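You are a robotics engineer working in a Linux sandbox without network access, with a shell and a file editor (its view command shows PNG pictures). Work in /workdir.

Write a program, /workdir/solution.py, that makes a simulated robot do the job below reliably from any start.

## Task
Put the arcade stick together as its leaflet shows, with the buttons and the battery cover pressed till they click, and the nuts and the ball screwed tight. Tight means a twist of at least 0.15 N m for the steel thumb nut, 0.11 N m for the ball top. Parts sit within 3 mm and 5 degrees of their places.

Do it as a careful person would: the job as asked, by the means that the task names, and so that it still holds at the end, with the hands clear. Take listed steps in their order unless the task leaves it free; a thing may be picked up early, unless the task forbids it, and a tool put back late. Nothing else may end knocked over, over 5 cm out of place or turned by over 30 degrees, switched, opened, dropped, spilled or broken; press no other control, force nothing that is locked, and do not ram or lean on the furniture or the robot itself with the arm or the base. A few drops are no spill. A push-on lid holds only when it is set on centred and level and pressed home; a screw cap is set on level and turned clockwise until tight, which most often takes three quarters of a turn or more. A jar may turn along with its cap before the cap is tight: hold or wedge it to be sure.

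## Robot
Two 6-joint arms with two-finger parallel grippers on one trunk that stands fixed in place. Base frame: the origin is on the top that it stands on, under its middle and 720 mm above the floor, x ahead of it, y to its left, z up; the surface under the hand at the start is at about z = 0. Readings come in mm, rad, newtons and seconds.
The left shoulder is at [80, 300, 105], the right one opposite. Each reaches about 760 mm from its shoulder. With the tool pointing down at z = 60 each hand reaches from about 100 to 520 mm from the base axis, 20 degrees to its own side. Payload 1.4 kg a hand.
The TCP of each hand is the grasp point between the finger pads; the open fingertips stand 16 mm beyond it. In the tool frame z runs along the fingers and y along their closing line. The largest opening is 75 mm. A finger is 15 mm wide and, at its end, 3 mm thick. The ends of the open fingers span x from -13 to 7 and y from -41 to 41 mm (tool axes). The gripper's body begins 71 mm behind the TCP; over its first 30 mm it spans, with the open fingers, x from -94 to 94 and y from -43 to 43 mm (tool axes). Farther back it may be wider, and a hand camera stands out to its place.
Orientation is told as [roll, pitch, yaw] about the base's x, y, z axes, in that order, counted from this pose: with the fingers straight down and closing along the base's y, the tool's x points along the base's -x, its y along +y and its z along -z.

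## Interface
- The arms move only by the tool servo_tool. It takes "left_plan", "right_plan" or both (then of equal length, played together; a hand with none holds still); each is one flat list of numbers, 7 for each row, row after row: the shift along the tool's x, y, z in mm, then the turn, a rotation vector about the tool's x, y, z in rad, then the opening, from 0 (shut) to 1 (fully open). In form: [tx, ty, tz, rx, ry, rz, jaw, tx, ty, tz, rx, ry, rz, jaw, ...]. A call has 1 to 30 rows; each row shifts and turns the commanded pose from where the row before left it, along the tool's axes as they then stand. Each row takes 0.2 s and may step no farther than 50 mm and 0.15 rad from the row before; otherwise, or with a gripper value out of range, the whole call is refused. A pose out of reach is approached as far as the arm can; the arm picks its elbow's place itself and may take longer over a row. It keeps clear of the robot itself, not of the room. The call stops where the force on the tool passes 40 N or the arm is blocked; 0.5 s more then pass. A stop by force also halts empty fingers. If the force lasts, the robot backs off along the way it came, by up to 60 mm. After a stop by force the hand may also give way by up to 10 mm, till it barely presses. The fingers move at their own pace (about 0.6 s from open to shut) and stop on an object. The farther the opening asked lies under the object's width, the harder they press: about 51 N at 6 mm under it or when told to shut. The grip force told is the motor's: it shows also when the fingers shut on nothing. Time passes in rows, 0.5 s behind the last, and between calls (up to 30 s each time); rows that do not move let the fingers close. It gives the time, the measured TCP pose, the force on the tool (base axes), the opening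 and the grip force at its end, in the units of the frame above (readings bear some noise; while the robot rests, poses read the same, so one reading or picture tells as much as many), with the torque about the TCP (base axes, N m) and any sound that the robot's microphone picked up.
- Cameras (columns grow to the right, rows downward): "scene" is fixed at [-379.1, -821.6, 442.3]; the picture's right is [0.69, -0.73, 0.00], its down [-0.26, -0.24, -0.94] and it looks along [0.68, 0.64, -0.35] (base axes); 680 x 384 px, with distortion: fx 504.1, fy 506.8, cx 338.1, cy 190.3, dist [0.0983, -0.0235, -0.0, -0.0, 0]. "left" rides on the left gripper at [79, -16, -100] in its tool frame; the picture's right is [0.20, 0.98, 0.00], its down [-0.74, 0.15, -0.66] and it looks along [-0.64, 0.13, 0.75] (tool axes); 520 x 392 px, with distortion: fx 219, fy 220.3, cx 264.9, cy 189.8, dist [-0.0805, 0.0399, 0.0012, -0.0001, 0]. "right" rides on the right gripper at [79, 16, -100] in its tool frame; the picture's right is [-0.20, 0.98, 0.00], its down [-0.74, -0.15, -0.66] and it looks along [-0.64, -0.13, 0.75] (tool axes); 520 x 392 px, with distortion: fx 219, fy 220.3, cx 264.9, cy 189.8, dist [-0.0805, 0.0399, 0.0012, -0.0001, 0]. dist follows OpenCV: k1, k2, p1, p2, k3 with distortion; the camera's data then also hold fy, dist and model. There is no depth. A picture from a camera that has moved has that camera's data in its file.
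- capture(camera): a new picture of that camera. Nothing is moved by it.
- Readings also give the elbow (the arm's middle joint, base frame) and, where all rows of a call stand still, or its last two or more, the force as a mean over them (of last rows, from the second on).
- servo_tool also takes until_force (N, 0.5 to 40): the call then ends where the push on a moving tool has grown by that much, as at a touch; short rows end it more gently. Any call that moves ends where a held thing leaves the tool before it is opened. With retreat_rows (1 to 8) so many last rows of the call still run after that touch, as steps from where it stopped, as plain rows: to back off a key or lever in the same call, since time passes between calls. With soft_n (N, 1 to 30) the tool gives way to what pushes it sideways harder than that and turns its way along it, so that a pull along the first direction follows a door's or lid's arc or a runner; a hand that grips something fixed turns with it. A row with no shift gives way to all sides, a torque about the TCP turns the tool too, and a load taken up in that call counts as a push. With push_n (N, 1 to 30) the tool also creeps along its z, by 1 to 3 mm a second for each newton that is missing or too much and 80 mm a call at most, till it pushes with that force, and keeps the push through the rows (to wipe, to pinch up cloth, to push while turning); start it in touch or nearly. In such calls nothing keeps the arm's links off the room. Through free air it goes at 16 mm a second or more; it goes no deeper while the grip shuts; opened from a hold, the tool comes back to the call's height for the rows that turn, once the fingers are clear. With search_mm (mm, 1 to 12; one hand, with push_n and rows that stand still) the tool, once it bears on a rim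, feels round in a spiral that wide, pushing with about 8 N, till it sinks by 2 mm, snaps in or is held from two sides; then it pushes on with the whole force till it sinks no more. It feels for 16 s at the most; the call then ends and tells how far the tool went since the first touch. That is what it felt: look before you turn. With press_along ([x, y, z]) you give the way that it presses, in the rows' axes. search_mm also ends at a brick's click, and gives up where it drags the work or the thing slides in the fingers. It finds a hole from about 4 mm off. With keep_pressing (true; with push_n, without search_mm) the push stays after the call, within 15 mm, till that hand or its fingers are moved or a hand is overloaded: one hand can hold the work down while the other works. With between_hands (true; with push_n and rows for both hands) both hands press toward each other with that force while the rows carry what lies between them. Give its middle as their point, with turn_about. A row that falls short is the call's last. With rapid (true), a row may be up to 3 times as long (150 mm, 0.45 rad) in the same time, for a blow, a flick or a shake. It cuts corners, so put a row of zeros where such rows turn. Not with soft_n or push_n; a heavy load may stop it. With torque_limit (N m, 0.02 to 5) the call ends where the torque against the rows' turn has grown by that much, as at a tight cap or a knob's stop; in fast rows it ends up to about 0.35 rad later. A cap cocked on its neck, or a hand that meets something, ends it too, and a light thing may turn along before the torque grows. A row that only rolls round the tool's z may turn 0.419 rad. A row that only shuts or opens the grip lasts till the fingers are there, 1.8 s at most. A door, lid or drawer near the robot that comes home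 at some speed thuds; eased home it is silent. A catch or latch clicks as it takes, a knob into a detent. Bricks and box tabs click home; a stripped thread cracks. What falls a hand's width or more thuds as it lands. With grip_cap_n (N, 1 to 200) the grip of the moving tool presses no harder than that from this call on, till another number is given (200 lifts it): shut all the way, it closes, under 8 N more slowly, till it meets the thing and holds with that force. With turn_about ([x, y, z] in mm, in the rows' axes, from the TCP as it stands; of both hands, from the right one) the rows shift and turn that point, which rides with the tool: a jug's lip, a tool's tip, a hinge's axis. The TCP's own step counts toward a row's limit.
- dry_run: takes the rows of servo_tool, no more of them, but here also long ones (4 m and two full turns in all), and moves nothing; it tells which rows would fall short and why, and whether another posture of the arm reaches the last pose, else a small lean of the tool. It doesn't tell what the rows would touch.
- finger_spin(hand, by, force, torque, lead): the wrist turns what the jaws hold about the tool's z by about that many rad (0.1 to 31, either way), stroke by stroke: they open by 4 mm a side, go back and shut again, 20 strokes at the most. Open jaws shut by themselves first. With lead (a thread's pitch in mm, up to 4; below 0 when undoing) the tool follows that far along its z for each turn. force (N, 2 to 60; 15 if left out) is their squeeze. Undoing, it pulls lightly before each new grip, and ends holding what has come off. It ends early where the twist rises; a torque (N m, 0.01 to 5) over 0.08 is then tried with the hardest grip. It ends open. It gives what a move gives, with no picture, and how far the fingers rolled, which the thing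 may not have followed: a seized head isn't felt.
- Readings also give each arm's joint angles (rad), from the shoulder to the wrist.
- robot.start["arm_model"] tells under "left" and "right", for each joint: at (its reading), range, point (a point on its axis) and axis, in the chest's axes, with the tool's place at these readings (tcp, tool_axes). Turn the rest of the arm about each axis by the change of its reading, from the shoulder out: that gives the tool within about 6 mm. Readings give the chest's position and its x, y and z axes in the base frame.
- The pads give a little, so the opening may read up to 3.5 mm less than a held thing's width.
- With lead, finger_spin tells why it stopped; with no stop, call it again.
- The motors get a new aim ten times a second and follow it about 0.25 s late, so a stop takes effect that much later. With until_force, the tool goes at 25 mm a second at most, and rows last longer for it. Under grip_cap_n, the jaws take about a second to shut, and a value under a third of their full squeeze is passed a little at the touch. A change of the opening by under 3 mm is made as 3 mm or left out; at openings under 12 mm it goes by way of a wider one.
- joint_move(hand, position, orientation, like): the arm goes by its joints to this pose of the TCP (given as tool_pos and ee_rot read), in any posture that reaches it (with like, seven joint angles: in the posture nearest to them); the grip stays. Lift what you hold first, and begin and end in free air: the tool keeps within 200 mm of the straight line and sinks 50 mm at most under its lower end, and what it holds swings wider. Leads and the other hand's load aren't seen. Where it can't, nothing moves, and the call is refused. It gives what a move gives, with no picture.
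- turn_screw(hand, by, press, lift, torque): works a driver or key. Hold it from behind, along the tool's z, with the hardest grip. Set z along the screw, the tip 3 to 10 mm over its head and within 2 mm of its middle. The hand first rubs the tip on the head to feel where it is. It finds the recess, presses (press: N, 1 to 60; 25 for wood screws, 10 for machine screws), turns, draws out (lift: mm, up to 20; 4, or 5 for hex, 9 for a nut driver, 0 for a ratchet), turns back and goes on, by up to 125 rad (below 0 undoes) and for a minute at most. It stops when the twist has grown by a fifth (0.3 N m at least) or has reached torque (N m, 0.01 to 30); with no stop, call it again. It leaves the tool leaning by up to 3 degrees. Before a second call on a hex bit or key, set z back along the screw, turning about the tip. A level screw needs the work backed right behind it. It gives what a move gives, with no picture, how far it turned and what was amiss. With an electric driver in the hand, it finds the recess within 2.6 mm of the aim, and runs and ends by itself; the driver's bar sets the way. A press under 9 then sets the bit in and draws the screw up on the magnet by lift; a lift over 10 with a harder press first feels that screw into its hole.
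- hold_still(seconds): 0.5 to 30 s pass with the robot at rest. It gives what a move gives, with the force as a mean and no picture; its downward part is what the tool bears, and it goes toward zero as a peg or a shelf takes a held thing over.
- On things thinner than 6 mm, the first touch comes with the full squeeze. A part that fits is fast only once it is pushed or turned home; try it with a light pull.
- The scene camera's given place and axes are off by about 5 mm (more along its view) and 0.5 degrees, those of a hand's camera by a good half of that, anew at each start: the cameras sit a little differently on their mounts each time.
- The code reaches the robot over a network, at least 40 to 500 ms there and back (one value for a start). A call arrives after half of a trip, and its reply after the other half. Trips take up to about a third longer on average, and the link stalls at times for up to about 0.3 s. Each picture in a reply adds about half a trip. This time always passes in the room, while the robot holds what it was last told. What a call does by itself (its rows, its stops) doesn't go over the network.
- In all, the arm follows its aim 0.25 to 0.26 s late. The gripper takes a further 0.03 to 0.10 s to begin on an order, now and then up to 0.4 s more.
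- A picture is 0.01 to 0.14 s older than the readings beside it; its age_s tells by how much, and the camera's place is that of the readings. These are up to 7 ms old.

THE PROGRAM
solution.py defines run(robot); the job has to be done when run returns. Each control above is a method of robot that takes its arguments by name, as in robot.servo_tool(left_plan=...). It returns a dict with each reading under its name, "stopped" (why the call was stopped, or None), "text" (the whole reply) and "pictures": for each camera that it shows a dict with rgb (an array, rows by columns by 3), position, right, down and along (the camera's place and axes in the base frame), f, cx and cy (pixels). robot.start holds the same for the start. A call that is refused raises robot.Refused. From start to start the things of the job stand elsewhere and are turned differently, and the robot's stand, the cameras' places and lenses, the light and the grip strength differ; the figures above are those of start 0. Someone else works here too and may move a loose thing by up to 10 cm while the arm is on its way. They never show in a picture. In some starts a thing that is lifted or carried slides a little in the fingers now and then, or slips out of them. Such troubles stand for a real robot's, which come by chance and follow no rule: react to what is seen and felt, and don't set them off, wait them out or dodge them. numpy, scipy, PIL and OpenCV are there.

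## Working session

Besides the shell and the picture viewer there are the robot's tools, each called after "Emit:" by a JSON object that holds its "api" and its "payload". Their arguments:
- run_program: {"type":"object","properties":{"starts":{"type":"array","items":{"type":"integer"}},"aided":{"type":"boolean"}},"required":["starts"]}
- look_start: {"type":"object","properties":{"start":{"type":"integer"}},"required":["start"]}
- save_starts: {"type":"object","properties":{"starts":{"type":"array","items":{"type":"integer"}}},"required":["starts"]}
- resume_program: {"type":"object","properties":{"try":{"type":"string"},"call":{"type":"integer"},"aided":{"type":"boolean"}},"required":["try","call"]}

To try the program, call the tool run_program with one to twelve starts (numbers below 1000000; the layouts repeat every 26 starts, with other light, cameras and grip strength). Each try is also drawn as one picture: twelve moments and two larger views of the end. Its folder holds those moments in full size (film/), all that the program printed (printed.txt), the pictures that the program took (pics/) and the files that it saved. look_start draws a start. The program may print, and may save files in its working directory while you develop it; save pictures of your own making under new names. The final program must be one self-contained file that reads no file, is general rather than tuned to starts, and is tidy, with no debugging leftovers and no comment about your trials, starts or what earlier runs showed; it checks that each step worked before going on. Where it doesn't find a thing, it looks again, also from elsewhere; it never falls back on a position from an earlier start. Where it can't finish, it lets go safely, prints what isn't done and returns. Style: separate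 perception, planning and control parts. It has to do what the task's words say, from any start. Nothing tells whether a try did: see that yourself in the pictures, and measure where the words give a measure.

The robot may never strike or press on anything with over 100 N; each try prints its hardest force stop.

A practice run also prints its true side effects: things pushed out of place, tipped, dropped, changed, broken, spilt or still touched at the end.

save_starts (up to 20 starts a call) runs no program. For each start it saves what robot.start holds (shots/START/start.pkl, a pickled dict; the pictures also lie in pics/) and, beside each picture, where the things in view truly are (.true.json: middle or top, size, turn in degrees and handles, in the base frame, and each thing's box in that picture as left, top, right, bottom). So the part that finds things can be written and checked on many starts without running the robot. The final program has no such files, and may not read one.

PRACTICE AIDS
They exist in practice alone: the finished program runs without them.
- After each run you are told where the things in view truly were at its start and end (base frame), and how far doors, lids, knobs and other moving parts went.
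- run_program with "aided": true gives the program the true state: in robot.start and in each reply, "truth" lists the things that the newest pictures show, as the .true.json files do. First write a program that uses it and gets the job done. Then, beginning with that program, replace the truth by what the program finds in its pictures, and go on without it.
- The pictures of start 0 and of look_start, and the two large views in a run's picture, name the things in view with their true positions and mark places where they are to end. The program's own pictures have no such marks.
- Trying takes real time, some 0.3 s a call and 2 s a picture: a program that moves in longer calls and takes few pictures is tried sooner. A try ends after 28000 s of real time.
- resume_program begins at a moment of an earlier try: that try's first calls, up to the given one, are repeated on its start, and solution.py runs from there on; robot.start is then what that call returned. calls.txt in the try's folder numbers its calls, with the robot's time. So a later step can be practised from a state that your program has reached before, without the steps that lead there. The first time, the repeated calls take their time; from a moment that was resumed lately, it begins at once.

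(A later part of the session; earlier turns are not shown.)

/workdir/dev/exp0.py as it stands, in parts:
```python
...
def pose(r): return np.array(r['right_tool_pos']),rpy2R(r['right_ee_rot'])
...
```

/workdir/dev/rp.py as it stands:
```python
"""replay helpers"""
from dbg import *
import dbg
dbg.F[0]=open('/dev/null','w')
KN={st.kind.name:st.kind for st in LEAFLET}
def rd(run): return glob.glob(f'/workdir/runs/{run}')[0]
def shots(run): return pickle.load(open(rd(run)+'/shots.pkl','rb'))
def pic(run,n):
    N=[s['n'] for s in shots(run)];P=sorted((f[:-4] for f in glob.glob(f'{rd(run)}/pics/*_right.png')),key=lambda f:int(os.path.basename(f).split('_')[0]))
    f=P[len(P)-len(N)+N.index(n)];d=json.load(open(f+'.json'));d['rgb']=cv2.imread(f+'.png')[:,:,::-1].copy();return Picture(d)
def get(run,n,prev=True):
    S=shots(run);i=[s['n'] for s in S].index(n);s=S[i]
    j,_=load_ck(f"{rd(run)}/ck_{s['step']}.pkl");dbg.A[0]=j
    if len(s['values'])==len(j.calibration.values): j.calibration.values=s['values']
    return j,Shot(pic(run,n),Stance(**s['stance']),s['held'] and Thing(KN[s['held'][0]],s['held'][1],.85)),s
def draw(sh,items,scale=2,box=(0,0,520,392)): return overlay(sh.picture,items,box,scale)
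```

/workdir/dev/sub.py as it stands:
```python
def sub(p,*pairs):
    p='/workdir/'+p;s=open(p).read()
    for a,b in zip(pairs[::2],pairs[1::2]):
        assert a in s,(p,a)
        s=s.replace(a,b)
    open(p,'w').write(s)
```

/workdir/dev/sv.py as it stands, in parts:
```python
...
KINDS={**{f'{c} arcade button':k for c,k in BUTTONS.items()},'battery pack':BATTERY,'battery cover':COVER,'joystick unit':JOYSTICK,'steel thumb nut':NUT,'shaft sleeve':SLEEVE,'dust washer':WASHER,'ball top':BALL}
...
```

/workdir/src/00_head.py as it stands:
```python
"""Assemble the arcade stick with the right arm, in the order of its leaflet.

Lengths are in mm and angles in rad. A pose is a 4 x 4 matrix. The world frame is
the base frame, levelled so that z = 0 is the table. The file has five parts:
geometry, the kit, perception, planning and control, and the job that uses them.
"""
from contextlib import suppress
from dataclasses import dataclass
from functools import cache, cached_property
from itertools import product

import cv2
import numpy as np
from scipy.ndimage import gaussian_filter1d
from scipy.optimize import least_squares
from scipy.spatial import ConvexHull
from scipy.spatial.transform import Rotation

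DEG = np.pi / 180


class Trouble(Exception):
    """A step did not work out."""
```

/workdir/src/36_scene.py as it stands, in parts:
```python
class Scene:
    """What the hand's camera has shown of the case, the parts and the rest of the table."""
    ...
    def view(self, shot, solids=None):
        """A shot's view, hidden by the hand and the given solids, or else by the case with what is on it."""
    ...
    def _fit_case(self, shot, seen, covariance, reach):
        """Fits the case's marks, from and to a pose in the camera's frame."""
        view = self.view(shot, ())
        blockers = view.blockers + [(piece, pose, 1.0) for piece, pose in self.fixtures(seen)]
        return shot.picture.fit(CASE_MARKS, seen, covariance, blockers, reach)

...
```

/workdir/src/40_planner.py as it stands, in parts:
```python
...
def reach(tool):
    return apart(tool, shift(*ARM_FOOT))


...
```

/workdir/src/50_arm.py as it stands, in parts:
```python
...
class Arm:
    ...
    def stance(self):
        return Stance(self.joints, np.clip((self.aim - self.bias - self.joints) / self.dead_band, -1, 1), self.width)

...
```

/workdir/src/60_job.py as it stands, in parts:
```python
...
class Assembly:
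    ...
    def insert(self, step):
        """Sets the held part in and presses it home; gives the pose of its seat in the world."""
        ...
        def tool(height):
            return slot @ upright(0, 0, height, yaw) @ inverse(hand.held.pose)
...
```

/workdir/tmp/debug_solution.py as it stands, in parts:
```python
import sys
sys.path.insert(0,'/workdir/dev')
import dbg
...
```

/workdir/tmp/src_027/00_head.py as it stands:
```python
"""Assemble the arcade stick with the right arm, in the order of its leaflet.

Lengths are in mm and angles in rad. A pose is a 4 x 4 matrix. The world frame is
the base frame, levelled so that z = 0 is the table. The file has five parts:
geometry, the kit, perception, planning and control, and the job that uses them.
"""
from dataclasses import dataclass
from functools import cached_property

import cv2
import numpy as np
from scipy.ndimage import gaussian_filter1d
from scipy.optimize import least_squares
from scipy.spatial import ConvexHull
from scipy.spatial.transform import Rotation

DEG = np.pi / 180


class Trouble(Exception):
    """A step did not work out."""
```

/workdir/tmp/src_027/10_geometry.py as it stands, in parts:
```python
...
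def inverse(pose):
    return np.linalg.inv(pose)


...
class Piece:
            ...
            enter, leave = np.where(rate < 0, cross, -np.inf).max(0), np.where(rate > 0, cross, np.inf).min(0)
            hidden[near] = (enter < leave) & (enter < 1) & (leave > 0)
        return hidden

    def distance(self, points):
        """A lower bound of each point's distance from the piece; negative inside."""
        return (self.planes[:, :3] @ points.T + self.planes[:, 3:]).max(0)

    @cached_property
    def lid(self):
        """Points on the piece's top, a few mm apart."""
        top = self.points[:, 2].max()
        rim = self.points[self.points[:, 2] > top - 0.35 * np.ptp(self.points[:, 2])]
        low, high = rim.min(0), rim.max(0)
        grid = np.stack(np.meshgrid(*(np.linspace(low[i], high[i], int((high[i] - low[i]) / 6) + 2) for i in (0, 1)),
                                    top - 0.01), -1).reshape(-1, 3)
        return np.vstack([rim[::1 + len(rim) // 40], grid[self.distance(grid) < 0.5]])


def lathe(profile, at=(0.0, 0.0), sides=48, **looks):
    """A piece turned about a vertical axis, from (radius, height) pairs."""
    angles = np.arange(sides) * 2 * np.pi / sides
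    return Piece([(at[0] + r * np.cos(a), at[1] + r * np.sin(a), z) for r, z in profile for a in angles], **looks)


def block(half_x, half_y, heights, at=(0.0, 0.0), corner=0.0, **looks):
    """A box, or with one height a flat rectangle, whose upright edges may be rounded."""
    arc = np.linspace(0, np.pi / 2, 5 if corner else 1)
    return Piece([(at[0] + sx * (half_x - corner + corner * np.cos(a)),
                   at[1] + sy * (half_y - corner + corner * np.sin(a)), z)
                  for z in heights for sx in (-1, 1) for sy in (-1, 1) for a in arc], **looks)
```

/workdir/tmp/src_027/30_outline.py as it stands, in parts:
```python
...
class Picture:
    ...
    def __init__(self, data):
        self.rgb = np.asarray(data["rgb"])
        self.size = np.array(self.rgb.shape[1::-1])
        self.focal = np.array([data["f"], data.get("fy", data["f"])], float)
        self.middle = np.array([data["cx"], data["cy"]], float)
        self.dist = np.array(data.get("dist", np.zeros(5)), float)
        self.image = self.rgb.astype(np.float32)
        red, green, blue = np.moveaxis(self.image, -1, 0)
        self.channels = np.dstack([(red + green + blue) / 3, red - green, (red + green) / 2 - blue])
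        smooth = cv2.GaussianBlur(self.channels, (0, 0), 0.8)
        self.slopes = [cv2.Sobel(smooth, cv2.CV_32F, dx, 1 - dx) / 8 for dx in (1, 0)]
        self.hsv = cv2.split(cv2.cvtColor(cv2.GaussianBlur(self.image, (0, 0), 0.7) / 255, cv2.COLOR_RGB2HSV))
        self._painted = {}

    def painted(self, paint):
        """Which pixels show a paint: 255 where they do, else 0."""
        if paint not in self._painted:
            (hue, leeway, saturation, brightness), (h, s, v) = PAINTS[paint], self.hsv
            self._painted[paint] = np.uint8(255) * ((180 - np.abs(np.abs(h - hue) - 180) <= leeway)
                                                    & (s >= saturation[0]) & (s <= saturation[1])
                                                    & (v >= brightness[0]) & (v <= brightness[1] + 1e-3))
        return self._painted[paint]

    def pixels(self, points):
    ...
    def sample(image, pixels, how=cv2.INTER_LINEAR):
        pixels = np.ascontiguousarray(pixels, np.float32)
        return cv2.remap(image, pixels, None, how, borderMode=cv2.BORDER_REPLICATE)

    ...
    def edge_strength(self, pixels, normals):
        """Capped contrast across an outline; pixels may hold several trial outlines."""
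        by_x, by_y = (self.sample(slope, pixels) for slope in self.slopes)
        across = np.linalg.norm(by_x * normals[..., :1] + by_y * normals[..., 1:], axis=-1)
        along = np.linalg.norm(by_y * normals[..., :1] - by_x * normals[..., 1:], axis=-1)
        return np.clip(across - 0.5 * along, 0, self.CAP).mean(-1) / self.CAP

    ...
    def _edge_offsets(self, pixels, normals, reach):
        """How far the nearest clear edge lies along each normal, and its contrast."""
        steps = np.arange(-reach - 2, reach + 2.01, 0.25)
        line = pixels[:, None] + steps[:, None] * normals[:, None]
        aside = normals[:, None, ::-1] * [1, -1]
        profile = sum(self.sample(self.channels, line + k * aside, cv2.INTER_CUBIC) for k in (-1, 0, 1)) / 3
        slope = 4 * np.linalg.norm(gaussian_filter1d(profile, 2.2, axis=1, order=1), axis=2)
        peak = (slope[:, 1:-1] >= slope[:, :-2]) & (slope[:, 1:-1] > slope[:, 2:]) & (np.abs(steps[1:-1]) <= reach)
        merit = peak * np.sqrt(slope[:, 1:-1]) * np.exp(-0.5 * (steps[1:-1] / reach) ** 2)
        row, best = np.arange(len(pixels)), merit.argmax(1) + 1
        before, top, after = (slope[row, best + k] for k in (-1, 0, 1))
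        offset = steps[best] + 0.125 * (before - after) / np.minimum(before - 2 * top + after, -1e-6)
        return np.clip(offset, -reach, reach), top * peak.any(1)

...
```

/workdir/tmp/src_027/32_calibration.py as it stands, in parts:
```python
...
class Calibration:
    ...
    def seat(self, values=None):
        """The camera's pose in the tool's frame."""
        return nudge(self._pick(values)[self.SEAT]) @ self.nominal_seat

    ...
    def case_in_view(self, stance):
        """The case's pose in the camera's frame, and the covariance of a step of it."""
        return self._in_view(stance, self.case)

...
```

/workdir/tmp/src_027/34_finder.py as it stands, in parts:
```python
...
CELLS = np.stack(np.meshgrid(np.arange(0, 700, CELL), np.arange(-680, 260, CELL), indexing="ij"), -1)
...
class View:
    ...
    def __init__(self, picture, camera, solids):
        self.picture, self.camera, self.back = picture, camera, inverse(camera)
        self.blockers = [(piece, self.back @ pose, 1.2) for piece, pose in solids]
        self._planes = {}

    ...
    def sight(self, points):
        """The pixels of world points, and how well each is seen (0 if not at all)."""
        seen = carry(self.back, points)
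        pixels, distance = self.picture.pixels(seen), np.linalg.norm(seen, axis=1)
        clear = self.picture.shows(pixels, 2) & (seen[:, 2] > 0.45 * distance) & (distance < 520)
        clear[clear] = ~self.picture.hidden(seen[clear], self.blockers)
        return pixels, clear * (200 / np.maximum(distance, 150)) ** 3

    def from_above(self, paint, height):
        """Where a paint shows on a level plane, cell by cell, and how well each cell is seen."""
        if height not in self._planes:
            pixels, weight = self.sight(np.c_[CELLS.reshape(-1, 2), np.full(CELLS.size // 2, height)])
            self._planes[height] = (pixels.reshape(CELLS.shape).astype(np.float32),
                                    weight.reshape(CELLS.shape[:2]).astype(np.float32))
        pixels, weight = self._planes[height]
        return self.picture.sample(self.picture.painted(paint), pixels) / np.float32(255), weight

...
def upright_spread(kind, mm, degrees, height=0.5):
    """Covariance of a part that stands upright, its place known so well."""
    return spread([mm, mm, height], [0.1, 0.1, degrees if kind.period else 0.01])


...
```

```bash
cd /workdir; awk '/^=== 11/,/^=== 12/' runs/030_start14/debug.txt | sed -E 's/ +/ /g' | cut -c1-200 | tail -62
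```

```text
=== 11 thumb nut t 574.6
CHECKPOINT ck_11 call 330
 grasp at [302. 80.] roll 2 lean 8 clear 31 strain 0.0 r 449 foot inf skew 0
 #331 t578 n8 tcp [300.5 81.4 152.3] y60 F [1.7 2.3 1.6] Mz 0.0 w 35.4 g 0.1 
 shot #332
 stock 5 / 5 thumb nut d [-1.3 2.5]; thumb nut d [0. 0.]; ball top d [1. 3.6];
 grasp at [300. 83.] roll -13 lean 8 clear 39 strain 0.0 r 451 foot inf skew 0
 #333 t582 n8 tcp [297.1 84. 27.6] y45 F [1. 1.5 0.5] Mz 0.01 w 35.4 g 0.0 
 shot #334
 stock 5 / 5 thumb nut d [ 0.5 -2.2]; thumb nut d [0. 0.];
 #335 t584 n1 tcp [297.3 79.8 24.7] y45 F [ 0.5 2.7 -0.1] Mz -0.02 w 35.4 g 0.0 
 #336 t585 n1 tcp [298.9 82.4 28.4] y45 F [-0.8 -1.8 -1.5] Mz 0.05 w 35.4 g 0.1 
 #337 t586 n2 tcp [297.5 80.4 24.6] y45 F [0.7 2.8 0.8] Mz 0.02 w 35.4 g 0.1 
 #338 t587 n1 tcp [298.3 79.8 25.2] y45 F [ 0.9 1.4 -1.3] Mz 0.02 w 35.4 g 0.0 
 settled 1.7 -0.9
 #339 t589 n2 tcp [297.2 80.2 17.3] y45 F [0.2 0.8 0.6] Mz -0.02 w 35.4 g 0.0 
 #340 t590 n1 tcp [298. 81.2 16.9] y45 F [1.2 3.2 1.3] Mz -0.01 w 35.4 g 0.0 
 #341 t591 n1 tcp [298.3 80.3 15. ] y45 F [-0.7 0.1 0.8] Mz -0.04 w 35.4 g 0.0 
 #342 t592 n1 tcp [298.7 79. 16.4] y45 F [-1.3 -2.2 -0.7] Mz 0.01 w 35.4 g 0.0 
 settled 1.4 0.9
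 #343 t594 n1 tcp [299.2 79.1 16.6] y45 F [-0.6 -0.1 -0.3] Mz -0.01 w 20.7 g 32.6 {'grip_cap_n': 40.0} 
 shot #344
 grasped [-1.15 -0.16 16.76] axis [-7.8 -0.1] 0.95
 #345 t597 n3 tcp [300.2 79.9 31.8] y45 F [-1.8 -1.1 -0.7] Mz -0.01 w 20.7 g 32.3 
 #346 t600 n12 tcp [ 230.6 -128.7 147.6] y2 F [0.1 0.1 0.5] Mz 0.01 w 20.7 g 32.0 part [-1.2 -1.4 85.1] 
 shot #347
 case [-0.1 -0.24 -0.21 0.01 0.07 -0.11] places 1
 held same
 #348 t603 n4 tcp [ 231.9 -128. 91.9] y1 F [ 0.1 -0.4 1.3] Mz -0.02 w 20.7 g 32.3 part [-1.8 -0.1 29.4] 
 shot #349
 case [ 0.04 -0.46 -0.19 0.02 0.08 -0.02] places 1
 held same
 #350 t605 n1 tcp [ 231. -129.9 85.3] y2 F [ 0.4 1. -0.2] Mz -0.05 w 20.7 g 32.2 part [ 0.1 -1. 22.9] 
 settled 0.6 -0.0
 #351 t607 n4 tcp [ 231.9 -129.8 74.5] y1 F [-0.3 -0.1 4.4] Mz 0.02 w 20.7 g 32.2 part [ 0.1 0. 12.1] 
 feel_in True
CHECKPOINT ck_11s call 351
 #352 t608 n2 tcp [ 232.2 -130.1 74.5] y1 F [0.2 1.3 4.5] Mz -0.04 w 20.7 g 31.8 part [ 0.4 0.3 12.1] 
 #353 t609 n1 tcp [ 232.3 -129.8 74.9] y1 F [0.6 2.1 1.7] Mz -0.03 w 20.7 g 32.1 
 #354 t611 n1 tcp [ 232.1 -129.7 74.8] y1 F [0. 0.9 0.7] Mz 0.03 w 28.9 g 0.2 
 stroke 112
 #355 t616 n23 tcp [ 232.6 -133. 70.1] y163 F [1.3 1.2 0.1] Mz -0.04 w 28.9 g 0.1 
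 #356 t618 n1 tcp [ 237.8 -128.6 69.1] y163 F [-0.3 -0.7 1. ] Mz 0.03 w 28.9 g 0.1 
 #357 t619 n1 tcp [ 236.5 -128.6 69.1] y163 F [0. 0.7 1. ] Mz 0.0 w 28.9 g 0.1 
 #358 t620 n1 tcp [ 237. -130.6 68.8] y163 F [-0.6 0.2 0.6] Mz 0.0 w 28.9 g 0.2 
 settled 1.7 0.1
 #359 t622 n1 tcp [ 238.1 -132. 69.7] y163 F [0.9 0.9 0.2] Mz 0.03 w 0.0 g 4.6 {'grip_cap_n': 25.0} 
 TROUBLE the thumb nut is not on its thread
 TRUTH scene [('arcade stick case', [317.0, -91.0, 32.0], [0.0, 65.0], -12.0, 0), ('steel thumb nut', [164.0, 0.0, 5.0], [0.0, 9.0], -104.0, 0), ('steel thumb nut', [220.0, -125.0, 63.0], [59.0, 68.0]
 TRUTH right [('arcade stick case', [317.0, -91.0, 32.0], [0.0, 65.0], -12.0, 0), ('steel thumb nut', [164.0, 0.0, 5.0], [0.0, 9.0], -104.0, 0), ('steel thumb nut', [220.0, -125.0, 63.0], [59.0, 68.0]
 GAVEUP the thumb nut is not on its thread
=== 12 thumb nut t 622.2
```

View /workdir/runs/030_start14/film.png

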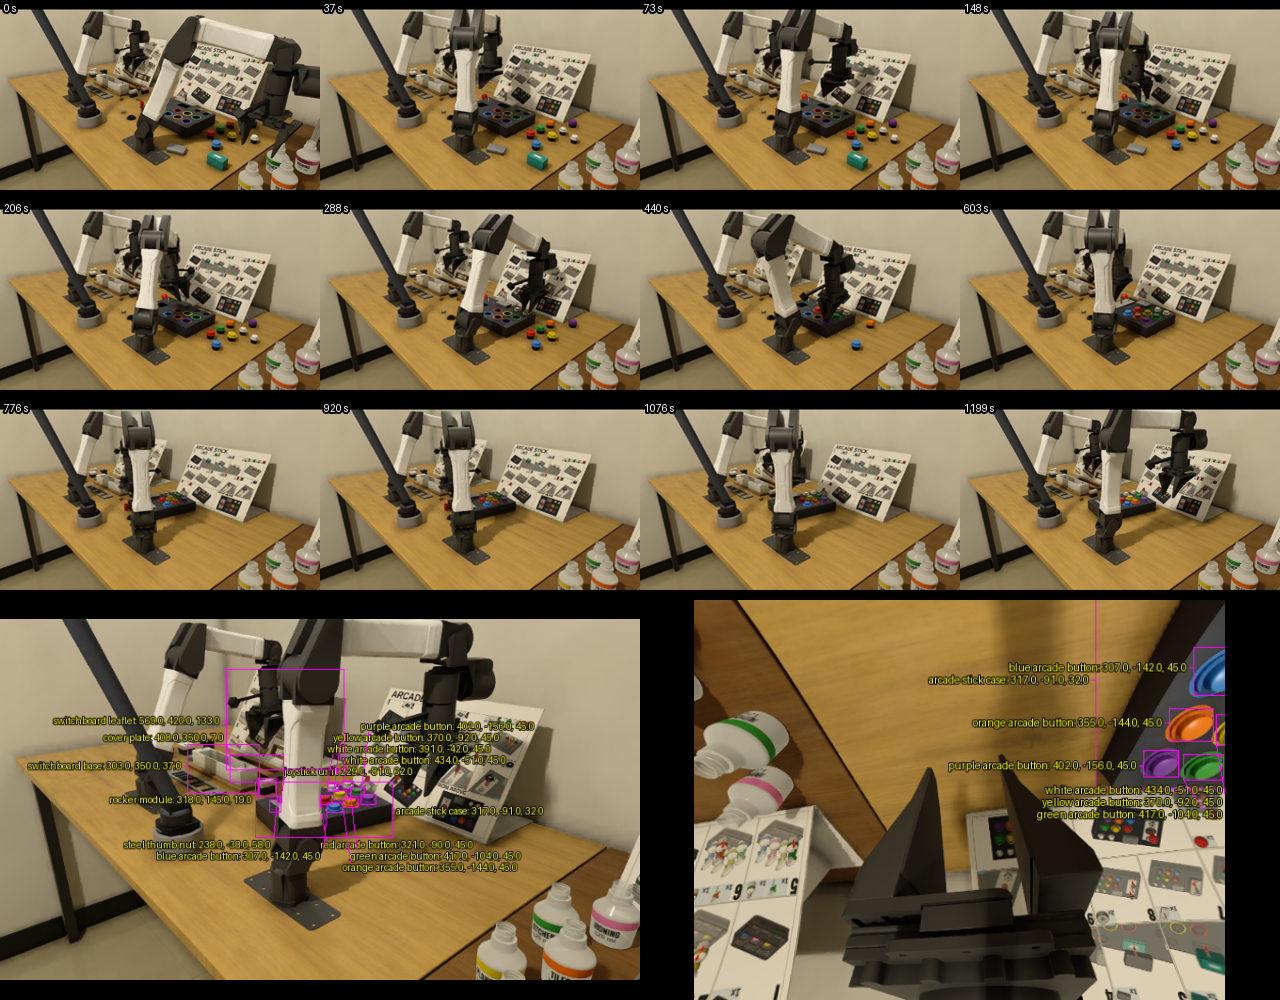

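```bash
cd /workdir; awk '/^=== 11/,/^=== 12/' runs/030_start8/debug.txt | sed -E 's/ +/ /g' | cut -c1-330 | head -75 | tail -62
```

```text
 #335 t547 n2 tcp [459.4 39.9 18.4] y30 F [0.5 1.3 1.7] Mz -0.01 w 35.2 g 0.2 
 #336 t548 n1 tcp [459.9 39.8 18.9] y30 F [ 1.1 0.6 -1.2] Mz -0.01 w 35.2 g 0.0 
 #337 t549 n1 tcp [459.5 41. 18.9] y30 F [-2.2 -3. -0.5] Mz -0.01 w 35.2 g 0.0 
 #338 t550 n1 tcp [459.3 42. 16.6] y30 F [-0.5 -0.4 0.3] Mz 0.03 w 35.2 g 0.1 
 settled 2.7 0.4
 #339 t552 n1 tcp [460.2 41.1 16.4] y30 F [-0.3 0.3 0.4] Mz 0.02 w 21.8 g 36.3 {'grip_cap_n': 40.0} 
 shot #340
 grasped [ 3.01 -0.04 16.66] axis [-23.3 -0.1] 0.86
 #341 t554 n3 tcp [458.7 41.1 27.2] y30 F [ 1.8 2. -0.1] Mz 0.02 w 21.8 g 35.4 
 #342 t558 n13 tcp [ 286.4 -106. 149.7] y32 F [1.1 0.5 0.6] Mz 0.02 w 21.8 g 35.9 part [ 0.3 -1. 87.2] 
 shot #343
 case [-0.31 -0.72 -0.26 -0.04 0.04 0.14] places 1
 held same
 #344 t561 n4 tcp [ 287.6 -105.8 93.2] y32 F [-0.7 -0.2 1.5] Mz 0.0 w 21.8 g 36.0 part [-0. 0.3 30.7] 
 shot #345
 case [ 0.41 -0.25 -0.06 0.04 -0.01 -0.01] places 1
 held same
 #346 t563 n2 tcp [ 285.9 -107.4 85.2] y31 F [0. 0.6 0.7] Mz 0.0 w 21.8 g 36.1 part [ 1.6 -1.6 22.7] 
 #347 t564 n1 tcp [ 286.9 -106.3 85.6] y31 F [1.3 1.3 0.3] Mz -0.02 w 21.8 g 35.9 part [ 0.5 -0.4 23.1] 
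 settled 0.2 0.2
 #348 t566 n4 tcp [ 286.7 -106.6 79.7] y31 F [0. 0.1 1.3] Mz -0.01 w 21.8 g 35.9 part [ 0.8 -0.6 17.3] 
 feel_in False
 #349 t567 n1 tcp [ 276.5 -113.7 77.5] y32 F [ 0.2 -0.8 -9.5] Mz 0.01 w 21.8 g 36.0 part [ 8.2 -11.8 14.8] 
 shot #350
 case [-0.02 -0.06 0.51 0.03 -0. 0. ] places 2
 TROUBLE the case has moved
 TRUTH scene [('arcade stick case', [338.0, -196.0, 32.0], [0.0, 65.0], -86.0, 0), ('steel thumb nut', [357.0, 51.0, 5.0], [0.0, 9.0], -101.0, 0), ('steel thumb nut', [280.0, -112.0, 63.0], [59.0, 68.0], -99.0, 0)]
 TRUTH right [('arcade stick case', [338.0, -196.0, 32.0], [0.0, 65.0], -86.0, 0), ('steel thumb nut', [357.0, 51.0, 5.0], [0.0, 9.0], -101.0, 0), ('steel thumb nut', [280.0, -112.0, 63.0], [59.0, 68.0], -99.0, 0)]
 #353 t572 n5 tcp [ 284.5 -107.3 160.1] y33 F [-0.1 -0.8 0.1] Mz 0.01 w 0.0 g 28.1 part [-5.5 7.8 97.7] ['stopped in row 4 (right hand): the held thing left the tool; the commanded pose is now the measured one']
 TROUBLE the thumb nut slipped out of the fingers
 TRUTH scene [('arcade stick case', [329.0, -204.0, 32.0], [0.0, 65.0], -81.0, 0), ('steel thumb nut', [357.0, 51.0, 5.0], [0.0, 9.0], -101.0, 0), ('steel thumb nut', [264.0, -125.0, 63.0], [59.0, 68.0], -88.0, 0)]
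 TRUTH right [('arcade stick case', [329.0, -204.0, 32.0], [0.0, 65.0], -81.0, 0), ('steel thumb nut', [357.0, 51.0, 5.0], [0.0, 9.0], -101.0, 0), ('steel thumb nut', [264.0, -125.0, 63.0], [59.0, 68.0], -88.0, 0)]
 grasp at [358. 52.] roll -5 lean 16 clear 24 strain 0.0 r 458 foot inf skew 0
 #356 t577 n8 tcp [357.7 48.7 152.4] y45 F [-1.7 -3.6 -2.4] Mz -0.02 w 34.9 g 0.1 
 shot #357
 stock 4 / 5 thumb nut d [-2.1 0.5]; ball top d [ 3.6 -0.8];
 grasp at [356. 53.] roll 100 lean -0 clear 47 strain 0.0 r 460 foot inf skew 0
 #358 t584 n21 tcp [355.6 51.5 31.5] y150 F [-0.6 -0.6 0.4] Mz -0.04 w 34.9 g 0.1 
 shot #359
 stock 4 / 5 thumb nut d [ 1.5 -0.8];
 #360 t586 n1 tcp [356.4 51.6 26.5] y150 F [1.5 2.1 0.7] Mz 0.01 w 34.9 g 0.1 
 settled 1.0 1.2
 #361 t588 n2 tcp [356.6 51.8 16. ] y150 F [0.7 1.1 0.6] Mz 0.0 w 34.9 g 0.0 
 #362 t589 n1 tcp [357.2 53.7 16.3] y150 F [0.4 1.5 0. ] Mz 0.01 w 34.9 g 0.0 
 #363 t590 n1 tcp [356.1 51.8 13.4] y150 F [0.6 0.8 0.3] Mz 0.0 w 34.9 g 0.1 
 #364 t591 n1 tcp [357.1 53.1 17.9] y150 F [ 0.5 1.5 -0.1] Mz 0.01 w 34.9 g 0.1 
 settled 1.3 3.1
 #365 t592 n1 tcp [357.2 53.2 17.7] y150 F [ 0.4 -0.5 -1. ] Mz 0.01 w 34.9 g 0.1 
 #366 t594 n1 tcp [357. 51.6 16. ] y150 F [1. 1.7 0.9] Mz 0.01 w 34.9 g 0.1 
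 settled 0.5 -0.1
 #367 t595 n1 tcp [356.5 51.5 14.1] y150 F [-0.3 0.6 1.5] Mz -0.03 w 20.5 g 37.3 {'grip_cap_n': 40.0} 
 shot #368
 grasped [-0.35 -0.44 14.11] axis [0. 0.2] 0.71
 #369 t597 n3 tcp [355.7 51. 26.6] y150 F [-0.1 0. -1.6] Mz -0.01 w 20.5 g 36.4 
 #370 t604 n26 tcp [ 278.9 -110.9 146.6] y5 F [1.2 0.8 1.3] Mz 0.05 w 20.5 g 36.7 part [ 0.2 -1.5 86.5] 
 shot #371
 case [-0.1 0.02 -0.35 0.01 0.1 0. ] places 3
 TROUBLE the case has moved
 TRUTH scene [('arcade stick case', [329.0, -204.0, 32.0], [0.0, 65.0], -81.0, 0), ('steel thumb nut', [279.0, -112.0, 137.0], [133.0, 142.0], 117.0, 0), ('steel thumb nut', [264.0, -125.0, 63.0], [59.0, 68.0], -88.0, 0)]
 TRUTH right [('arcade stick case', [329.0, -204.0, 32.0], [0.0, 65.0], -81.0, 0), ('steel thumb nut', [279.0, -112.0, 137.0], [133.0, 142.0], 117.0, 0), ('steel thumb nut', [264.0, -125.0, 63.0], [59.0, 68.0], -88.0, 0)]
 #374 t608 n3 tcp [ 264.8 -124.4 146.7] y9 F [ 1.4 0.2 -0.7] Mz -0.05 w 20.5 g 37.3 part [ 1.5 0.8 86.6] 
 shot #375
```

```bash
cd /workdir; awk '/^=== 15/,0' runs/030_start13/debug.txt | grep -vE "^    #" | sed -E 's/ +/ /g' | cut -c1-200 | awk '{printf "%s;", $0}' | cut -c1-3500; echo; echo; awk '/^=== 15/,0' runs/030_start2/debug.txt | grep -E "grasped|mounted|SLID|TROUBLE|SETDOWN|grasp at|feel_in True" | sed -E 's/ +/ /g' | cut -c1-200 | awk '{printf "%s;", $0}' | cut -c1-3000
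```

```text
=== 15 ball top t 1239.9;CHECKPOINT ck_15 call 703; grasp at [486. 41.] roll -24 lean 32 clear 16 strain 0.0 r 542 foot inf skew 0; shot #705; stock 1 / 1 ball top d [-1.7 2.2];; grasp at [484. 43.] roll -24 lean 32 clear 18 strain 0.0 r 542 foot inf skew 0; shot #707; stock 1 / 1 ball top d [-0.2 -0.5];; settled 0.3 1.4; settled 2.8 -1.3; shot #714; grasped [ 7.42 0.22 19.37] axis [-29.8 -0.1] 0.82; shot #717; case [ 0.73 -1.07 -0.27 -0.01 0.01 0.05] places 1; held same; mounted joystick unit [-87.1 -7.6 -22. ] yaw -0.1 tilt 0.0 0.95; shot #719; case [ 0.67 -0.32 0.14 -0.03 0.07 0. ] places 1; held same; mounted joystick unit [-87. -8. -22.] yaw -0.2 tilt 0.0 0.94; settled 0.5 -1.5; feel_in False; shot #725; case [-0.29 -0.4 -0.11 -0.03 0.08 0.11] places 1; held same; mounted joystick unit [-87.1 -8.1 -22. ] yaw -0.2 tilt 0.0 0.94; settled 0.8 0.3; feel_in False; shot #731; case [-0.06 -0.09 -0.3 -0.05 0.09 0.14] places 1; held same; mounted joystick unit [-87. -7.9 -22. ] yaw -0.2 tilt 0.0 0.94; settled 0.5 -1.3; feel_in False; shot #737; case [-0.66 -0.64 -0.39 -0.04 0.08 0.28] places 1; held same; mounted joystick unit [-87. -7.9 -22. ] yaw -0.3 tilt 0.0 0.95; settled 0.5 -0.2; feel_in False; shot #742; case [ 0.1 0.03 -0.23 -0.02 0.07 0.08] places 1; held same; mounted joystick unit [-87. -7.9 -22. ] yaw -0.2 tilt 0.0 0.95; settled 0.5 0.3; feel_in False; shot #749; case [-0.02 -0.05 -0.17 -0.03 0.08 0.02] places 1; held same; mounted joystick unit [-87. -8. -22.] yaw -0.2 tilt 0.0 0.94; settled 0.6 -0.7; feel_in False; shot #756; case [ 0.34 -0.46 -0.44 -0.08 0.06 0.08] places 1; held same; mounted joystick unit [-87. -7.9 -22. ] yaw -0.2 tilt 0.0 0.94; settled 1.3 0.9; feel_in False; shot #764; case [-0.94 -0.52 -0.1 -0. 0.05 0.26] places 1; held same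; mounted joystick unit [-87.1 -8.1 -22. ] yaw -0.2 tilt 0.0 0.95; settled 0.3 0.9; feel_in False; shot #770; case [ 0.42 -1.28 -1.12 -0.11 0.05 0.41] places 1; held same; mounted joystick unit [-87. -7.4 -22. ] yaw -0.4 tilt 0.0 0.92; settled 0.4 0.3; feel_in False; shot #776; case [ 0.69 0.34 0.09 -0.01 0.06 -0.02] places 1; held same; mounted joystick unit [-87. -7.9 -22. ] yaw -0.3 tilt 0.0 0.95; settled 0.3 0.7; feel_in False; shot #782; case [-0.31 -0.65 -0.27 -0.02 0.04 0.25] places 1; held same; mounted joystick unit [-87.1 -8. -22. ] yaw -0.2 tilt 0.0 0.94; settled 0.6 1.1; feel_in False; shot #787; case [-0.25 0.09 -0.03 0.01 0.06 0.02] places 1; held same; mounted joystick unit [-87.1 -8.2 -22. ] yaw -0.2 tilt 0.0 0.93; settled 0.8 -0.1; feel_in False; shot #795; case [-0.19 0.15 -0.2 -0.03 0.06 0.18] places 1; held same; mounted joystick unit [-87. -8. -22.] yaw -0.2 tilt 0.0 0.95; settled 0.0 1.4; feel_in False; shot #799; case [ 0.46 0.11 -0.19 -0.01 0.06 -0.03] places 1; held same; mounted joystick unit [-87. -7.9 -22. ] yaw -0.1 tilt 0.0 0.94; settled 0.6 0.6; feel_in False; TROUBLE the ball top does not go in; TRUTH scene [('arcade stick case', [335.0, -156.0, 32.0], [0.0, 65.0], -90.0, 0), ('ball top', [328.0, -68.0, 125.0], [109.0, 141.0], -61.0, 0)]; TRUTH right [('arcade stick case', [335.0, -156.0, 32.0], [0.0, 65.0], -90.0, 0), ('ball top', [328.0, -68.0, 125.0], [109.0, 141.0], -61.0, 0)]; shot #808; case [-0.36 -0.06 -0.14 -0.01 0.03 0.13] places 1; held same; mounted joystick unit [-87. -7.8 -22. ] yaw -0.1 tilt 0.0 0.95; shot #810; case [ 0.63 0. -0.21 -0.06 0.04 0.08] places 1; held same; mounted joystick unit [-87.1 -8. -22. ] yaw -0.2 tilt 0.0 0.95; sett


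 grasp at [492. 28.] roll -22 lean 32 clear 17 strain 0.0 r 539 foot inf skew 0; grasp at [490. 27.] roll -22 lean 32 clear 16 strain 0.0 r 537 foot inf skew 0; grasped [12.18 0.17 18.22] axis [-30.4 -0.1] 0.91; mounted joystick unit [-87.5 -8.4 -22. ] yaw 0.5 tilt 0.0 0.96; mounted joystick unit [-87.5 -8.4 -22. ] yaw 0.4 tilt 0.0 0.96; mounted joystick unit [-87.5 -8.5 -22. ] yaw 0.3 tilt 0.0 0.96; mounted joystick unit [-87.5 -8.6 -22. ] yaw 0.4 tilt 0.0 0.96; mounted joystick unit [-87.5 -8.6 -22. ] yaw 0.4 tilt 0.0 0.96; mounted joystick unit [-87.6 -8.5 -22. ] yaw 0.4 tilt 0.0 0.96; mounted joystick unit [-87.5 -8.4 -22. ] yaw 0.3 tilt 0.0 0.96; mounted joystick unit [-87.6 -8.6 -22. ] yaw 0.4 tilt 0.0 0.96; mounted joystick unit [-87.5 -8.6 -22. ] yaw 0.4 tilt 0.0 0.96; mounted joystick unit [-87.5 -8.6 -22. ] yaw 0.4 tilt 0.0 0.96; mounted joystick unit [-87.5 -8.5 -22. ] yaw 0.3 tilt 0.0 0.96; mounted joystick unit [-87.6 -8.8 -22. ] yaw 0.5 tilt 0.0 0.98; mounted joystick unit [-87.5 -8.8 -22. ] yaw 0.5 tilt 0.0 0.97; mounted joystick unit [-87.5 -8.7 -22. ] yaw 0.4 tilt 0.0 0.96; mounted joystick unit [-87.5 -8.5 -22. ] yaw 0.3 tilt 0.0 0.95; TROUBLE the ball top does not go in; mounted joystick unit [-87.5 -8.7 -22. ] yaw 0.5 tilt 0.0 0.94; mounted joystick unit [-87.6 -8.6 -22. ] yaw 0.4 tilt 0.0 0.97; mounted joystick unit [-87.6 -8.9 -22. ] yaw 0.4 tilt 0.0 0.97; mounted joystick unit [-87.5 -8.5 -22. ] yaw 0.3 tilt 0.0 0.95; mounted joystick unit [-87.5 -8.5 -22. ] yaw 0.4 tilt 0.0 0.96; mounted joystick unit [-87.6 -8.7 -22. ] yaw 0.5 tilt 0.0 0.97; mounted joystick unit [-87.6 -8.6 -22. ] yaw 0.4 tilt 0.0 0.97; mounted joystick unit [-87.6 -8.9 -22. ] yaw 0.4 tilt 0.0 0.96; mounted joystick unit [-87.6 -8.7 -22. ] yaw 0.4 tilt 0.0 0.96; mounted joystick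 unit [-87.6 -8.7 -22. ] yaw 0.4 tilt 0.0 0.96; mounted joystick unit [-87.6 -8.6 -22. ] yaw 0.4 tilt 0.0 0.96; mounted joystick unit [-87.6 -8.8 -22. ] yaw 0.4 tilt 0.0 0.97; mounted joystick unit [-87.6 -8.8 -22. ] yaw 0.5 tilt 0.0 0.96; mounted joystick unit [-87.6 -8.8 -22. ] yaw 0.4 tilt 0.0 0.98; mounted joystick unit [-87.5 -8.7 -22. ] yaw 0.4 tilt 0.0 0.97; TROUBLE the ball top does not go in; SETDOWN [288. 41.2 0. ] yaw 0.0 tilt 0.0; grasp at [288. 41.] roll 4 lean 8 clear 24 strain 0.0 r 409 foot inf skew 0; grasp at [294. 41.] roll 4 lean 8 clear 23 strain 0.0 r 413 foot inf skew 0; grasped [ 4.02 0.02 20.9 ] axis [-7.7 -0.1] 0.87; mounted joystick unit [-87.5 -8.8 -22. ] yaw 0.3 tilt 0.0 0.96; mounted joystick unit [-87.5 -8.8 -22. ] yaw 0.3 tilt 0.0 0.97; feel_in True;
```

```bash
cd /workdir && cat > /tmp/e5.py <<'EOF'
import sys;sys.path.insert(0,'/workdir/dev')
from sub import sub
sub('src/00_head.py','cache, cached_property','cache, cached_property, lru_cache')
sub('src/30_outline.py','''        self.image = self.rgb.astype(np.float32)
        red, green, blue = np.moveaxis(self.image, -1, 0)
        self.channels = np.dstack([(red + green + blue) / 3, red - green, (red + green) / 2 - blue])
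        smooth = cv2.GaussianBlur(self.channels, (0, 0), 0.8)
        self.slopes = [cv2.Sobel(smooth, cv2.CV_32F, dx, 1 - dx) / 8 for dx in (1, 0)]
        self.hsv = cv2.split(cv2.cvtColor(cv2.GaussianBlur(self.image, (0, 0), 0.7) / 255, cv2.COLOR_RGB2HSV))
        self._painted = {}

    def painted(self, paint):
        """Which pixels show a paint: 255 where they do, else 0."""
        if paint not in self._painted:
            (hue, leeway, saturation, brightness), (h, s, v) = PAINTS[paint], self.hsv
            self._painted[paint] = np.uint8(255) * ((180 - np.abs(np.abs(h - hue) - 180) <= leeway)
                                                    & (s >= saturation[0]) & (s <= saturation[1])
                                                    & (v >= brightness[0]) & (v <= brightness[1] + 1e-3))
        return self._painted[paint]
''','''
    @cached_property
    def _paint_bits(self):
        smooth = cv2.GaussianBlur(self.rgb.astype(np.float32), (0, 0), 0.7) / 255
        h, s, v = cv2.split(cv2.cvtColor(smooth, cv2.COLOR_RGB2HSV))
        return sum(np.uint16(1 << i) * ((180 - np.abs(np.abs(h - hue) - 180) <= leeway)
                                        & (s >= saturation[0]) & (s <= saturation[1])
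                                        & (v >= brightness[0]) & (v <= brightness[1] + 1e-3))
                   for i, (hue, leeway, saturation, brightness) in enumerate(PAINTS.values()))

    def painted(self, paint):
        """Which pixels show a paint: 255 where they do, else 0."""
        return np.uint8(255) * (self._paint_bits & (1 << list(PAINTS).index(paint)) > 0)

    @lru_cache(maxsize=4)
    def _edge_maps(self):
        """The picture as brightness and two colour contrasts, and their slopes by column and by row."""
        red, green, blue = cv2.split(self.rgb.astype(np.float32))
        channels = cv2.merge([(red + green + blue) / 3, red - green, (red + green) / 2 - blue])
        smooth = cv2.GaussianBlur(channels, (0, 0), 0.8)
        return channels, [cv2.Sobel(smooth, cv2.CV_32F, dx, 1 - dx) / 8 for dx in (1, 0)]
''','for slope in self.slopes)','for slope in self._edge_maps()[1])','self.sample(self.channels, line','self.sample(self._edge_maps()[0], line')
sub('src/34_finder.py','self._planes = {}','self._plane = None, None, None','''        if height not in self._planes:
            pixels, weight = self.sight(np.c_[CELLS.reshape(-1, 2), np.full(CELLS.size // 2, height)])
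            self._planes[height] = (pixels.reshape(CELLS.shape).astype(np.float32),
                                    weight.reshape(CELLS.shape[:2]).astype(np.float32))
        pixels, weight = self._planes[height]
''','''        if height != self._plane[0]:
            pixels, weight = self.sight(np.c_[CELLS.reshape(-1, 2), np.full(CELLS.size // 2, height)])
            self._plane = height, np.float32(pixels).reshape(CELLS.shape), np.float32(weight).reshape(CELLS.shape[:2])
        _, pixels, weight = self._plane
''')
EOF
export OMP_NUM_THREADS=1; cat >> dev/t11.py <<'EOF'
import resource;print('peak MB',resource.getrusage(resource.RUSAGE_SELF).ru_maxrss/1024)
EOF
python dev/t11.py 1 | cut -c1-150; python /tmp/e5.py; python dev/t11.py 1 | cut -c1-150; python -c "
import sys;sys.path.insert(0,'dev')
import lib,resource;print(resource.getrusage(resource.RUSAGE_SELF).ru_maxrss/1024)"; free -m; cat /sys/fs/cgroup/memory.max /sys/fs/cgroup/memory.events 2>/dev/null
```

```text
1 ....xxxxxx xxxx xxxxxxxx places 1 16 t 4 9 2 whi0.99 whi0.97 gre0.90 yel0.92 red0.93 pur0.90 ora0.90 blu0.97 bat0.95 bat0.95 joy0.93 thu0.97 thu0.96
peak MB 517.171875
1 ....xxxxxx xxxx xxxxxxxx places 1 16 t 6 10 2 whi0.99 whi0.97 gre0.90 yel0.92 red0.93 pur0.90 ora0.90 blu0.97 bat0.95 bat0.95 joy0.93 thu0.97 thu0.9
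peak MB 202.234375
94.98828125
               total        used        free      shared  buff/cache   available
Mem:            3984         393        3403          13         411        3590
Swap:              0           0           0
```

```bash
cd /workdir && cat > dev/t22.py <<'EOF'
from rp import *
from sv import KINDS
out=[]
for run in sys.argv[1:]:
    S=shots(run);P=sorted((f[:-4] for f in glob.glob(f'{rd(run)}/pics/*_right.png')),key=lambda f:int(os.path.basename(f).split('_')[0]))
    for step in range(16):
        I=[i for i,s in enumerate(S) if s['step']==step and s['held']]
        if not I: continue
        i0=I[0];kind=LEAFLET[step].kind;errs=[];mono=[]
        for i in [i0,i0+1]:
            s=S[i]
            if not s['held']: continue
            j,sh,_=get(run,s['n']);cal=j.calibration
            exp,cov=cal.case_in_view(sh.stance);f=j.scene._fit_case(sh,exp,cov+Scene.CASE_SHIFT,8.)
            t=[t for t in s['truth'] if KINDS.get(t['name']) is kind and t['foot_top_z'][0]>48]
            if not t or f.support<.6: continue
            t=max(t,key=lambda t:t['foot_top_z'][0])
            H=S[i0]['held'][1];inc=inverse(f.pose)@inverse(cal.seat())@H
            errs.append(inc[2,3]+46-(t['foot_top_z'][0]+t['foot_top_z'][1]-kind.height)/2)
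        if not errs: continue
        g=S[i0-1];j,sh,_=get(run,g['n']);cal=j.calibration;tool=cal.tool(sh.stance.joints,sh.stance.drive);pose=tool@S[i0]['held'][1]
        v=j.scene.view(sh)
        f=v.fit(kind.pieces,pose,upright_spread(kind,5,2,5),2.);f=v.fit(kind.pieces,f.pose,upright_spread(kind,5,2,5),2.)
        dz=f.pose[2,3]-pose[2,3];sd=np.sqrt(np.linalg.inv(f.information[:3,:3]+np.eye(3)*1e-3)[2,2])
        out.append((run,step,reach(tool),np.mean(errs),np.mean(errs)+dz,sd,f.support))
        print('%s %2d %-14s r%3.0f plane %5.1f  size %5.1f sd %.1f sup %.2f'%(run,step,kind.name,reach(tool),np.mean(errs),np.mean(errs)+dz,sd,f.support),np.round(errs,1))
EOF
export OMP_NUM_THREADS=1; (python dev/t22.py 030_start2 030_start4 030_start8 > tmp/a.txt 2>&1 &  python dev/t22.py 030_start13 030_start14 > tmp/b.txt 2>&1; wait); cat tmp/a.txt tmp/b.txt | sed 's/030_start//'
```

```text
2  0 battery pack   r231 plane  -1.6  size  -1.4 sd 0.3 sup 0.97 [-1.5 -1.6]
2  2 white button   r346 plane  -0.7  size  -0.8 sd 0.7 sup 1.00 [-0.5 -0.8]
2  3 white button   r443 plane  -1.4  size  -0.1 sd 0.6 sup 1.00 [-1.4 -1.4]
2  4 green button   r308 plane  -0.7  size  -2.2 sd 0.5 sup 0.98 [-0.3 -1. ]
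2  5 yellow button  r342 plane  -1.4  size  -1.6 sd 0.5 sup 1.00 [-1.  -1.7]
2  6 red button     r200 plane  -1.0  size  -1.8 sd 0.5 sup 0.97 [-1.3 -0.6]
2  7 purple button  r395 plane  -1.7  size  -2.2 sd 0.5 sup 1.00 [-1.9 -1.6]
2  8 orange button  r398 plane  -0.6  size  -2.0 sd 0.6 sup 0.95 [-0.6 -0.6]
2  9 blue button    r274 plane  -1.1  size  -1.9 sd 0.5 sup 1.00 [-1.1 -1.2]
2 10 joystick unit  r422 plane  -0.1  size   0.3 sd 0.2 sup 0.88 [-0.2  0.1]
2 11 thumb nut      r499 plane   1.0  size   0.6 sd 0.5 sup 0.87 [0.9 1.1]
2 12 thumb nut      r488 plane   0.5  size   0.2 sd 0.6 sup 1.00 [0.3 0.8]
2 13 shaft sleeve   r480 plane  -0.4  size  -2.1 sd 0.5 sup 0.85 [-0.5 -0.3]
2 14 dust washer    r429 plane  -0.2  size   0.5 sd 0.4 sup 0.97 [-0.2 -0.2]
2 15 ball top       r537 plane   0.4  size   0.5 sd 0.2 sup 0.91 [0.4 0.4]
4  0 battery pack   r143 plane  -1.4  size  -1.3 sd 0.3 sup 1.00 [-1.7 -1.1]
4  1 battery cover  r182 plane  -0.2  size   0.4 sd 0.3 sup 0.88 [-0.1 -0.2]
4  2 white button   r372 plane  -0.5  size  -0.6 sd 0.7 sup 1.00 [-0.5 -0.5]
4  3 white button   r304 plane  -0.8  size  -0.8 sd 0.7 sup 1.00 [-0.8 -0.8]
4  4 green button   r323 plane  -0.3  size  -2.5 sd 0.5 sup 1.00 [-0.2 -0.3]
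4  5 yellow button  r345 plane  -0.2  size  -1.5 sd 0.5 sup 1.00 [-0.3 -0.1]
4  6 red button     r254 plane  -0.3  size  -2.0 sd 0.5 sup 0.93 [-0.7  0.1]
4  7 purple button  r421 plane  -0.7  size  -2.1 sd 0.5 sup 1.00 [-1.1 -0.4]
4  8 orange button  r389 plane  -0.9  size  -1.9 sd 0.5 sup 1.00 [-1.  -0.8]
4  9 blue button    r290 plane  -0.6  size  -1.5 sd 0.5 sup 1.00 [-0.5 -0.8]
4 10 joystick unit  r367 plane  -0.2  size  -0.3 sd 0.2 sup 0.90 [-0.5  0.1]
4 11 thumb nut      r432 plane  -0.3  size   0.4 sd 0.6 sup 0.98 [-0.2 -0.4]
4 12 thumb nut      r396 plane  -0.1  size  -1.1 sd 0.7 sup 0.90 [-0.3  0.1]
4 13 shaft sleeve   r401 plane   0.1  size  -3.1 sd 0.7 sup 0.80 [ 0.3 -0. ]
4 14 dust washer    r280 plane  -0.3  size   0.7 sd 0.5 sup 0.86 [ 0.  -0.5]
8  0 battery pack   r142 plane   1.3  size   0.5 sd 0.3 sup 1.00 [1.1 1.4]
8  1 battery cover  r231 plane   3.1  size   2.0 sd 0.3 sup 0.89 [3.2 3. ]
8  2 white button   r381 plane  -0.2  size  -0.2 sd 0.7 sup 1.00 [-0.5  0.1]
8  3 white button   r320 plane  -1.2  size  -1.2 sd 0.8 sup 0.97 [-1.5 -1. ]
8  4 green button   r335 plane  -0.4  size  -2.8 sd 0.5 sup 1.00 [-0.  -0.9]
8  5 yellow button  r379 plane  -0.5  size  -1.5 sd 0.6 sup 0.98 [-0.6 -0.4]
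8  6 red button     r290 plane  -0.7  size  -3.0 sd 0.5 sup 1.00 [-0.6 -0.7]
8  7 purple button  r471 plane   0.1  size  -1.1 sd 0.5 sup 1.00 [ 0.2 -0.1]
8  8 orange button  r429 plane  -0.0  size   0.4 sd 0.8 sup 0.83 [ 0.3 -0.3]
8  9 blue button    r296 plane  -0.7  size  -2.0 sd 0.6 sup 1.00 [-0.7 -0.7]
8 10 joystick unit  r440 plane   0.2  size  -0.0 sd 0.2 sup 0.78 [0.2]
8 11 thumb nut      r526 plane   1.0  size   0.7 sd 0.6 sup 0.85 [1.  0.9]
8 12 thumb nut      r203 plane   1.7  size   1.8 sd 1.0 sup 0.80 [1.4 2.1]
8 13 shaft sleeve   r453 plane   0.5  size  -0.8 sd 0.5 sup 0.84 [0.4 0.6]
8 14 dust washer    r340 plane   0.3  size  -0.2 sd 0.5 sup 0.84 [0.1 0.6]
8 15 ball top       r492 plane  -0.0  size  -2.6 sd 0.3 sup 0.86 [-0.2  0.1]
13  0 battery pack   r244 plane  -1.1  size  -1.4 sd 0.3 sup 0.97 [-1.  -1.1]
13  1 battery cover  r126 plane   0.0  size   0.8 sd 0.3 sup 0.80 [ 0.2 -0.1]
13  2 white button   r277 plane  -0.1  size  -0.5 sd 0.7 sup 1.00 [-0.6  0.4]
13  3 white button   r223 plane  -0.5  size  -0.6 sd 0.6 sup 1.00 [-0.7 -0.3]
13  4 green button   r438 plane  -0.6  size  -1.8 sd 0.5 sup 0.96 [-0.9 -0.3]
13  5 yellow button  r369 plane  -0.2  size  -1.2 sd 0.5 sup 1.00 [-0.3 -0.1]
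13  6 red button     r278 plane  -0.1  size  -2.5 sd 0.5 sup 1.00 [-0.1 -0. ]
13  7 purple button  r439 plane  -0.3  size  -1.7 sd 0.4 sup 1.00 [-0.3 -0.2]
13  8 orange button  r419 plane  -0.1  size  -2.1 sd 0.5 sup 0.98 [-0.2 -0. ]
13  9 blue button    r345 plane  -0.5  size  -3.0 sd 0.5 sup 1.00 [-0.6 -0.4]
13 10 joystick unit  r459 plane  -0.1  size  -0.3 sd 0.2 sup 0.89 [ 0.  -0.2]
13 11 thumb nut      r515 plane   0.6  size   1.4 sd 0.6 sup 0.88 [ 1.3 -0.2]
13 12 thumb nut      r469 plane   0.4  size   0.4 sd 31.6 sup 0.00 [0.5 0.4]
13 13 shaft sleeve   r524 plane   0.1  size   1.0 sd 1.0 sup 1.00 [-0.   0.2]
13 14 dust washer    r369 plane  -0.2  size   0.4 sd 0.4 sup 0.86 [ 0.  -0.4]
14  0 battery pack   r246 plane  -1.6  size  -1.6 sd 0.3 sup 1.00 [-1.4 -1.9]
14  1 battery cover  r108 plane   1.3  size   2.1 sd 0.3 sup 0.92 [1.8 0.7]
14  2 white button   r385 plane   0.1  size  -0.7 sd 0.6 sup 1.00 [0.1 0.1]
14  3 white button   r376 plane  -0.5  size  -0.7 sd 0.6 sup 0.97 [-0.3 -0.7]
14  4 green button   r301 plane  -0.7  size  -2.7 sd 0.5 sup 1.00 [-0.8 -0.6]
14  5 yellow button  r317 plane  -0.7  size  -1.2 sd 0.5 sup 0.96 [-0.7 -0.7]
14  6 red button     r245 plane  -0.3  size  -2.2 sd 0.5 sup 1.00 [-0.3 -0.4]
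14  7 purple button  r449 plane  -0.5  size  -1.8 sd 0.4 sup 1.00 [-0.5 -0.6]
14  8 orange button  r368 plane  -1.3  size  -1.7 sd 0.5 sup 1.00 [-1.  -1.6]
14  9 blue button    r242 plane  -0.6  size  -1.6 sd 0.5 sup 1.00 [-0.6 -0.6]
14 10 joystick unit  r398 plane   0.3  size   0.1 sd 0.2 sup 0.90 [0.5 0.2]
14 11 thumb nut      r448 plane  -0.4  size   0.8 sd 0.6 sup 0.93 [-0.3 -0.5]
14 13 shaft sleeve   r337 plane  -0.8  size   1.7 sd 1.8 sup 0.64 [-0.5 -1.1]
14 14 dust washer    r243 plane  -0.1  size   1.2 sd 0.7 sup 0.74 [-0.2  0. ]
14 15 ball top       r463 plane  -0.1  size  -0.4 sd 2.1 sup 1.00 [-0.3  0. ]
```

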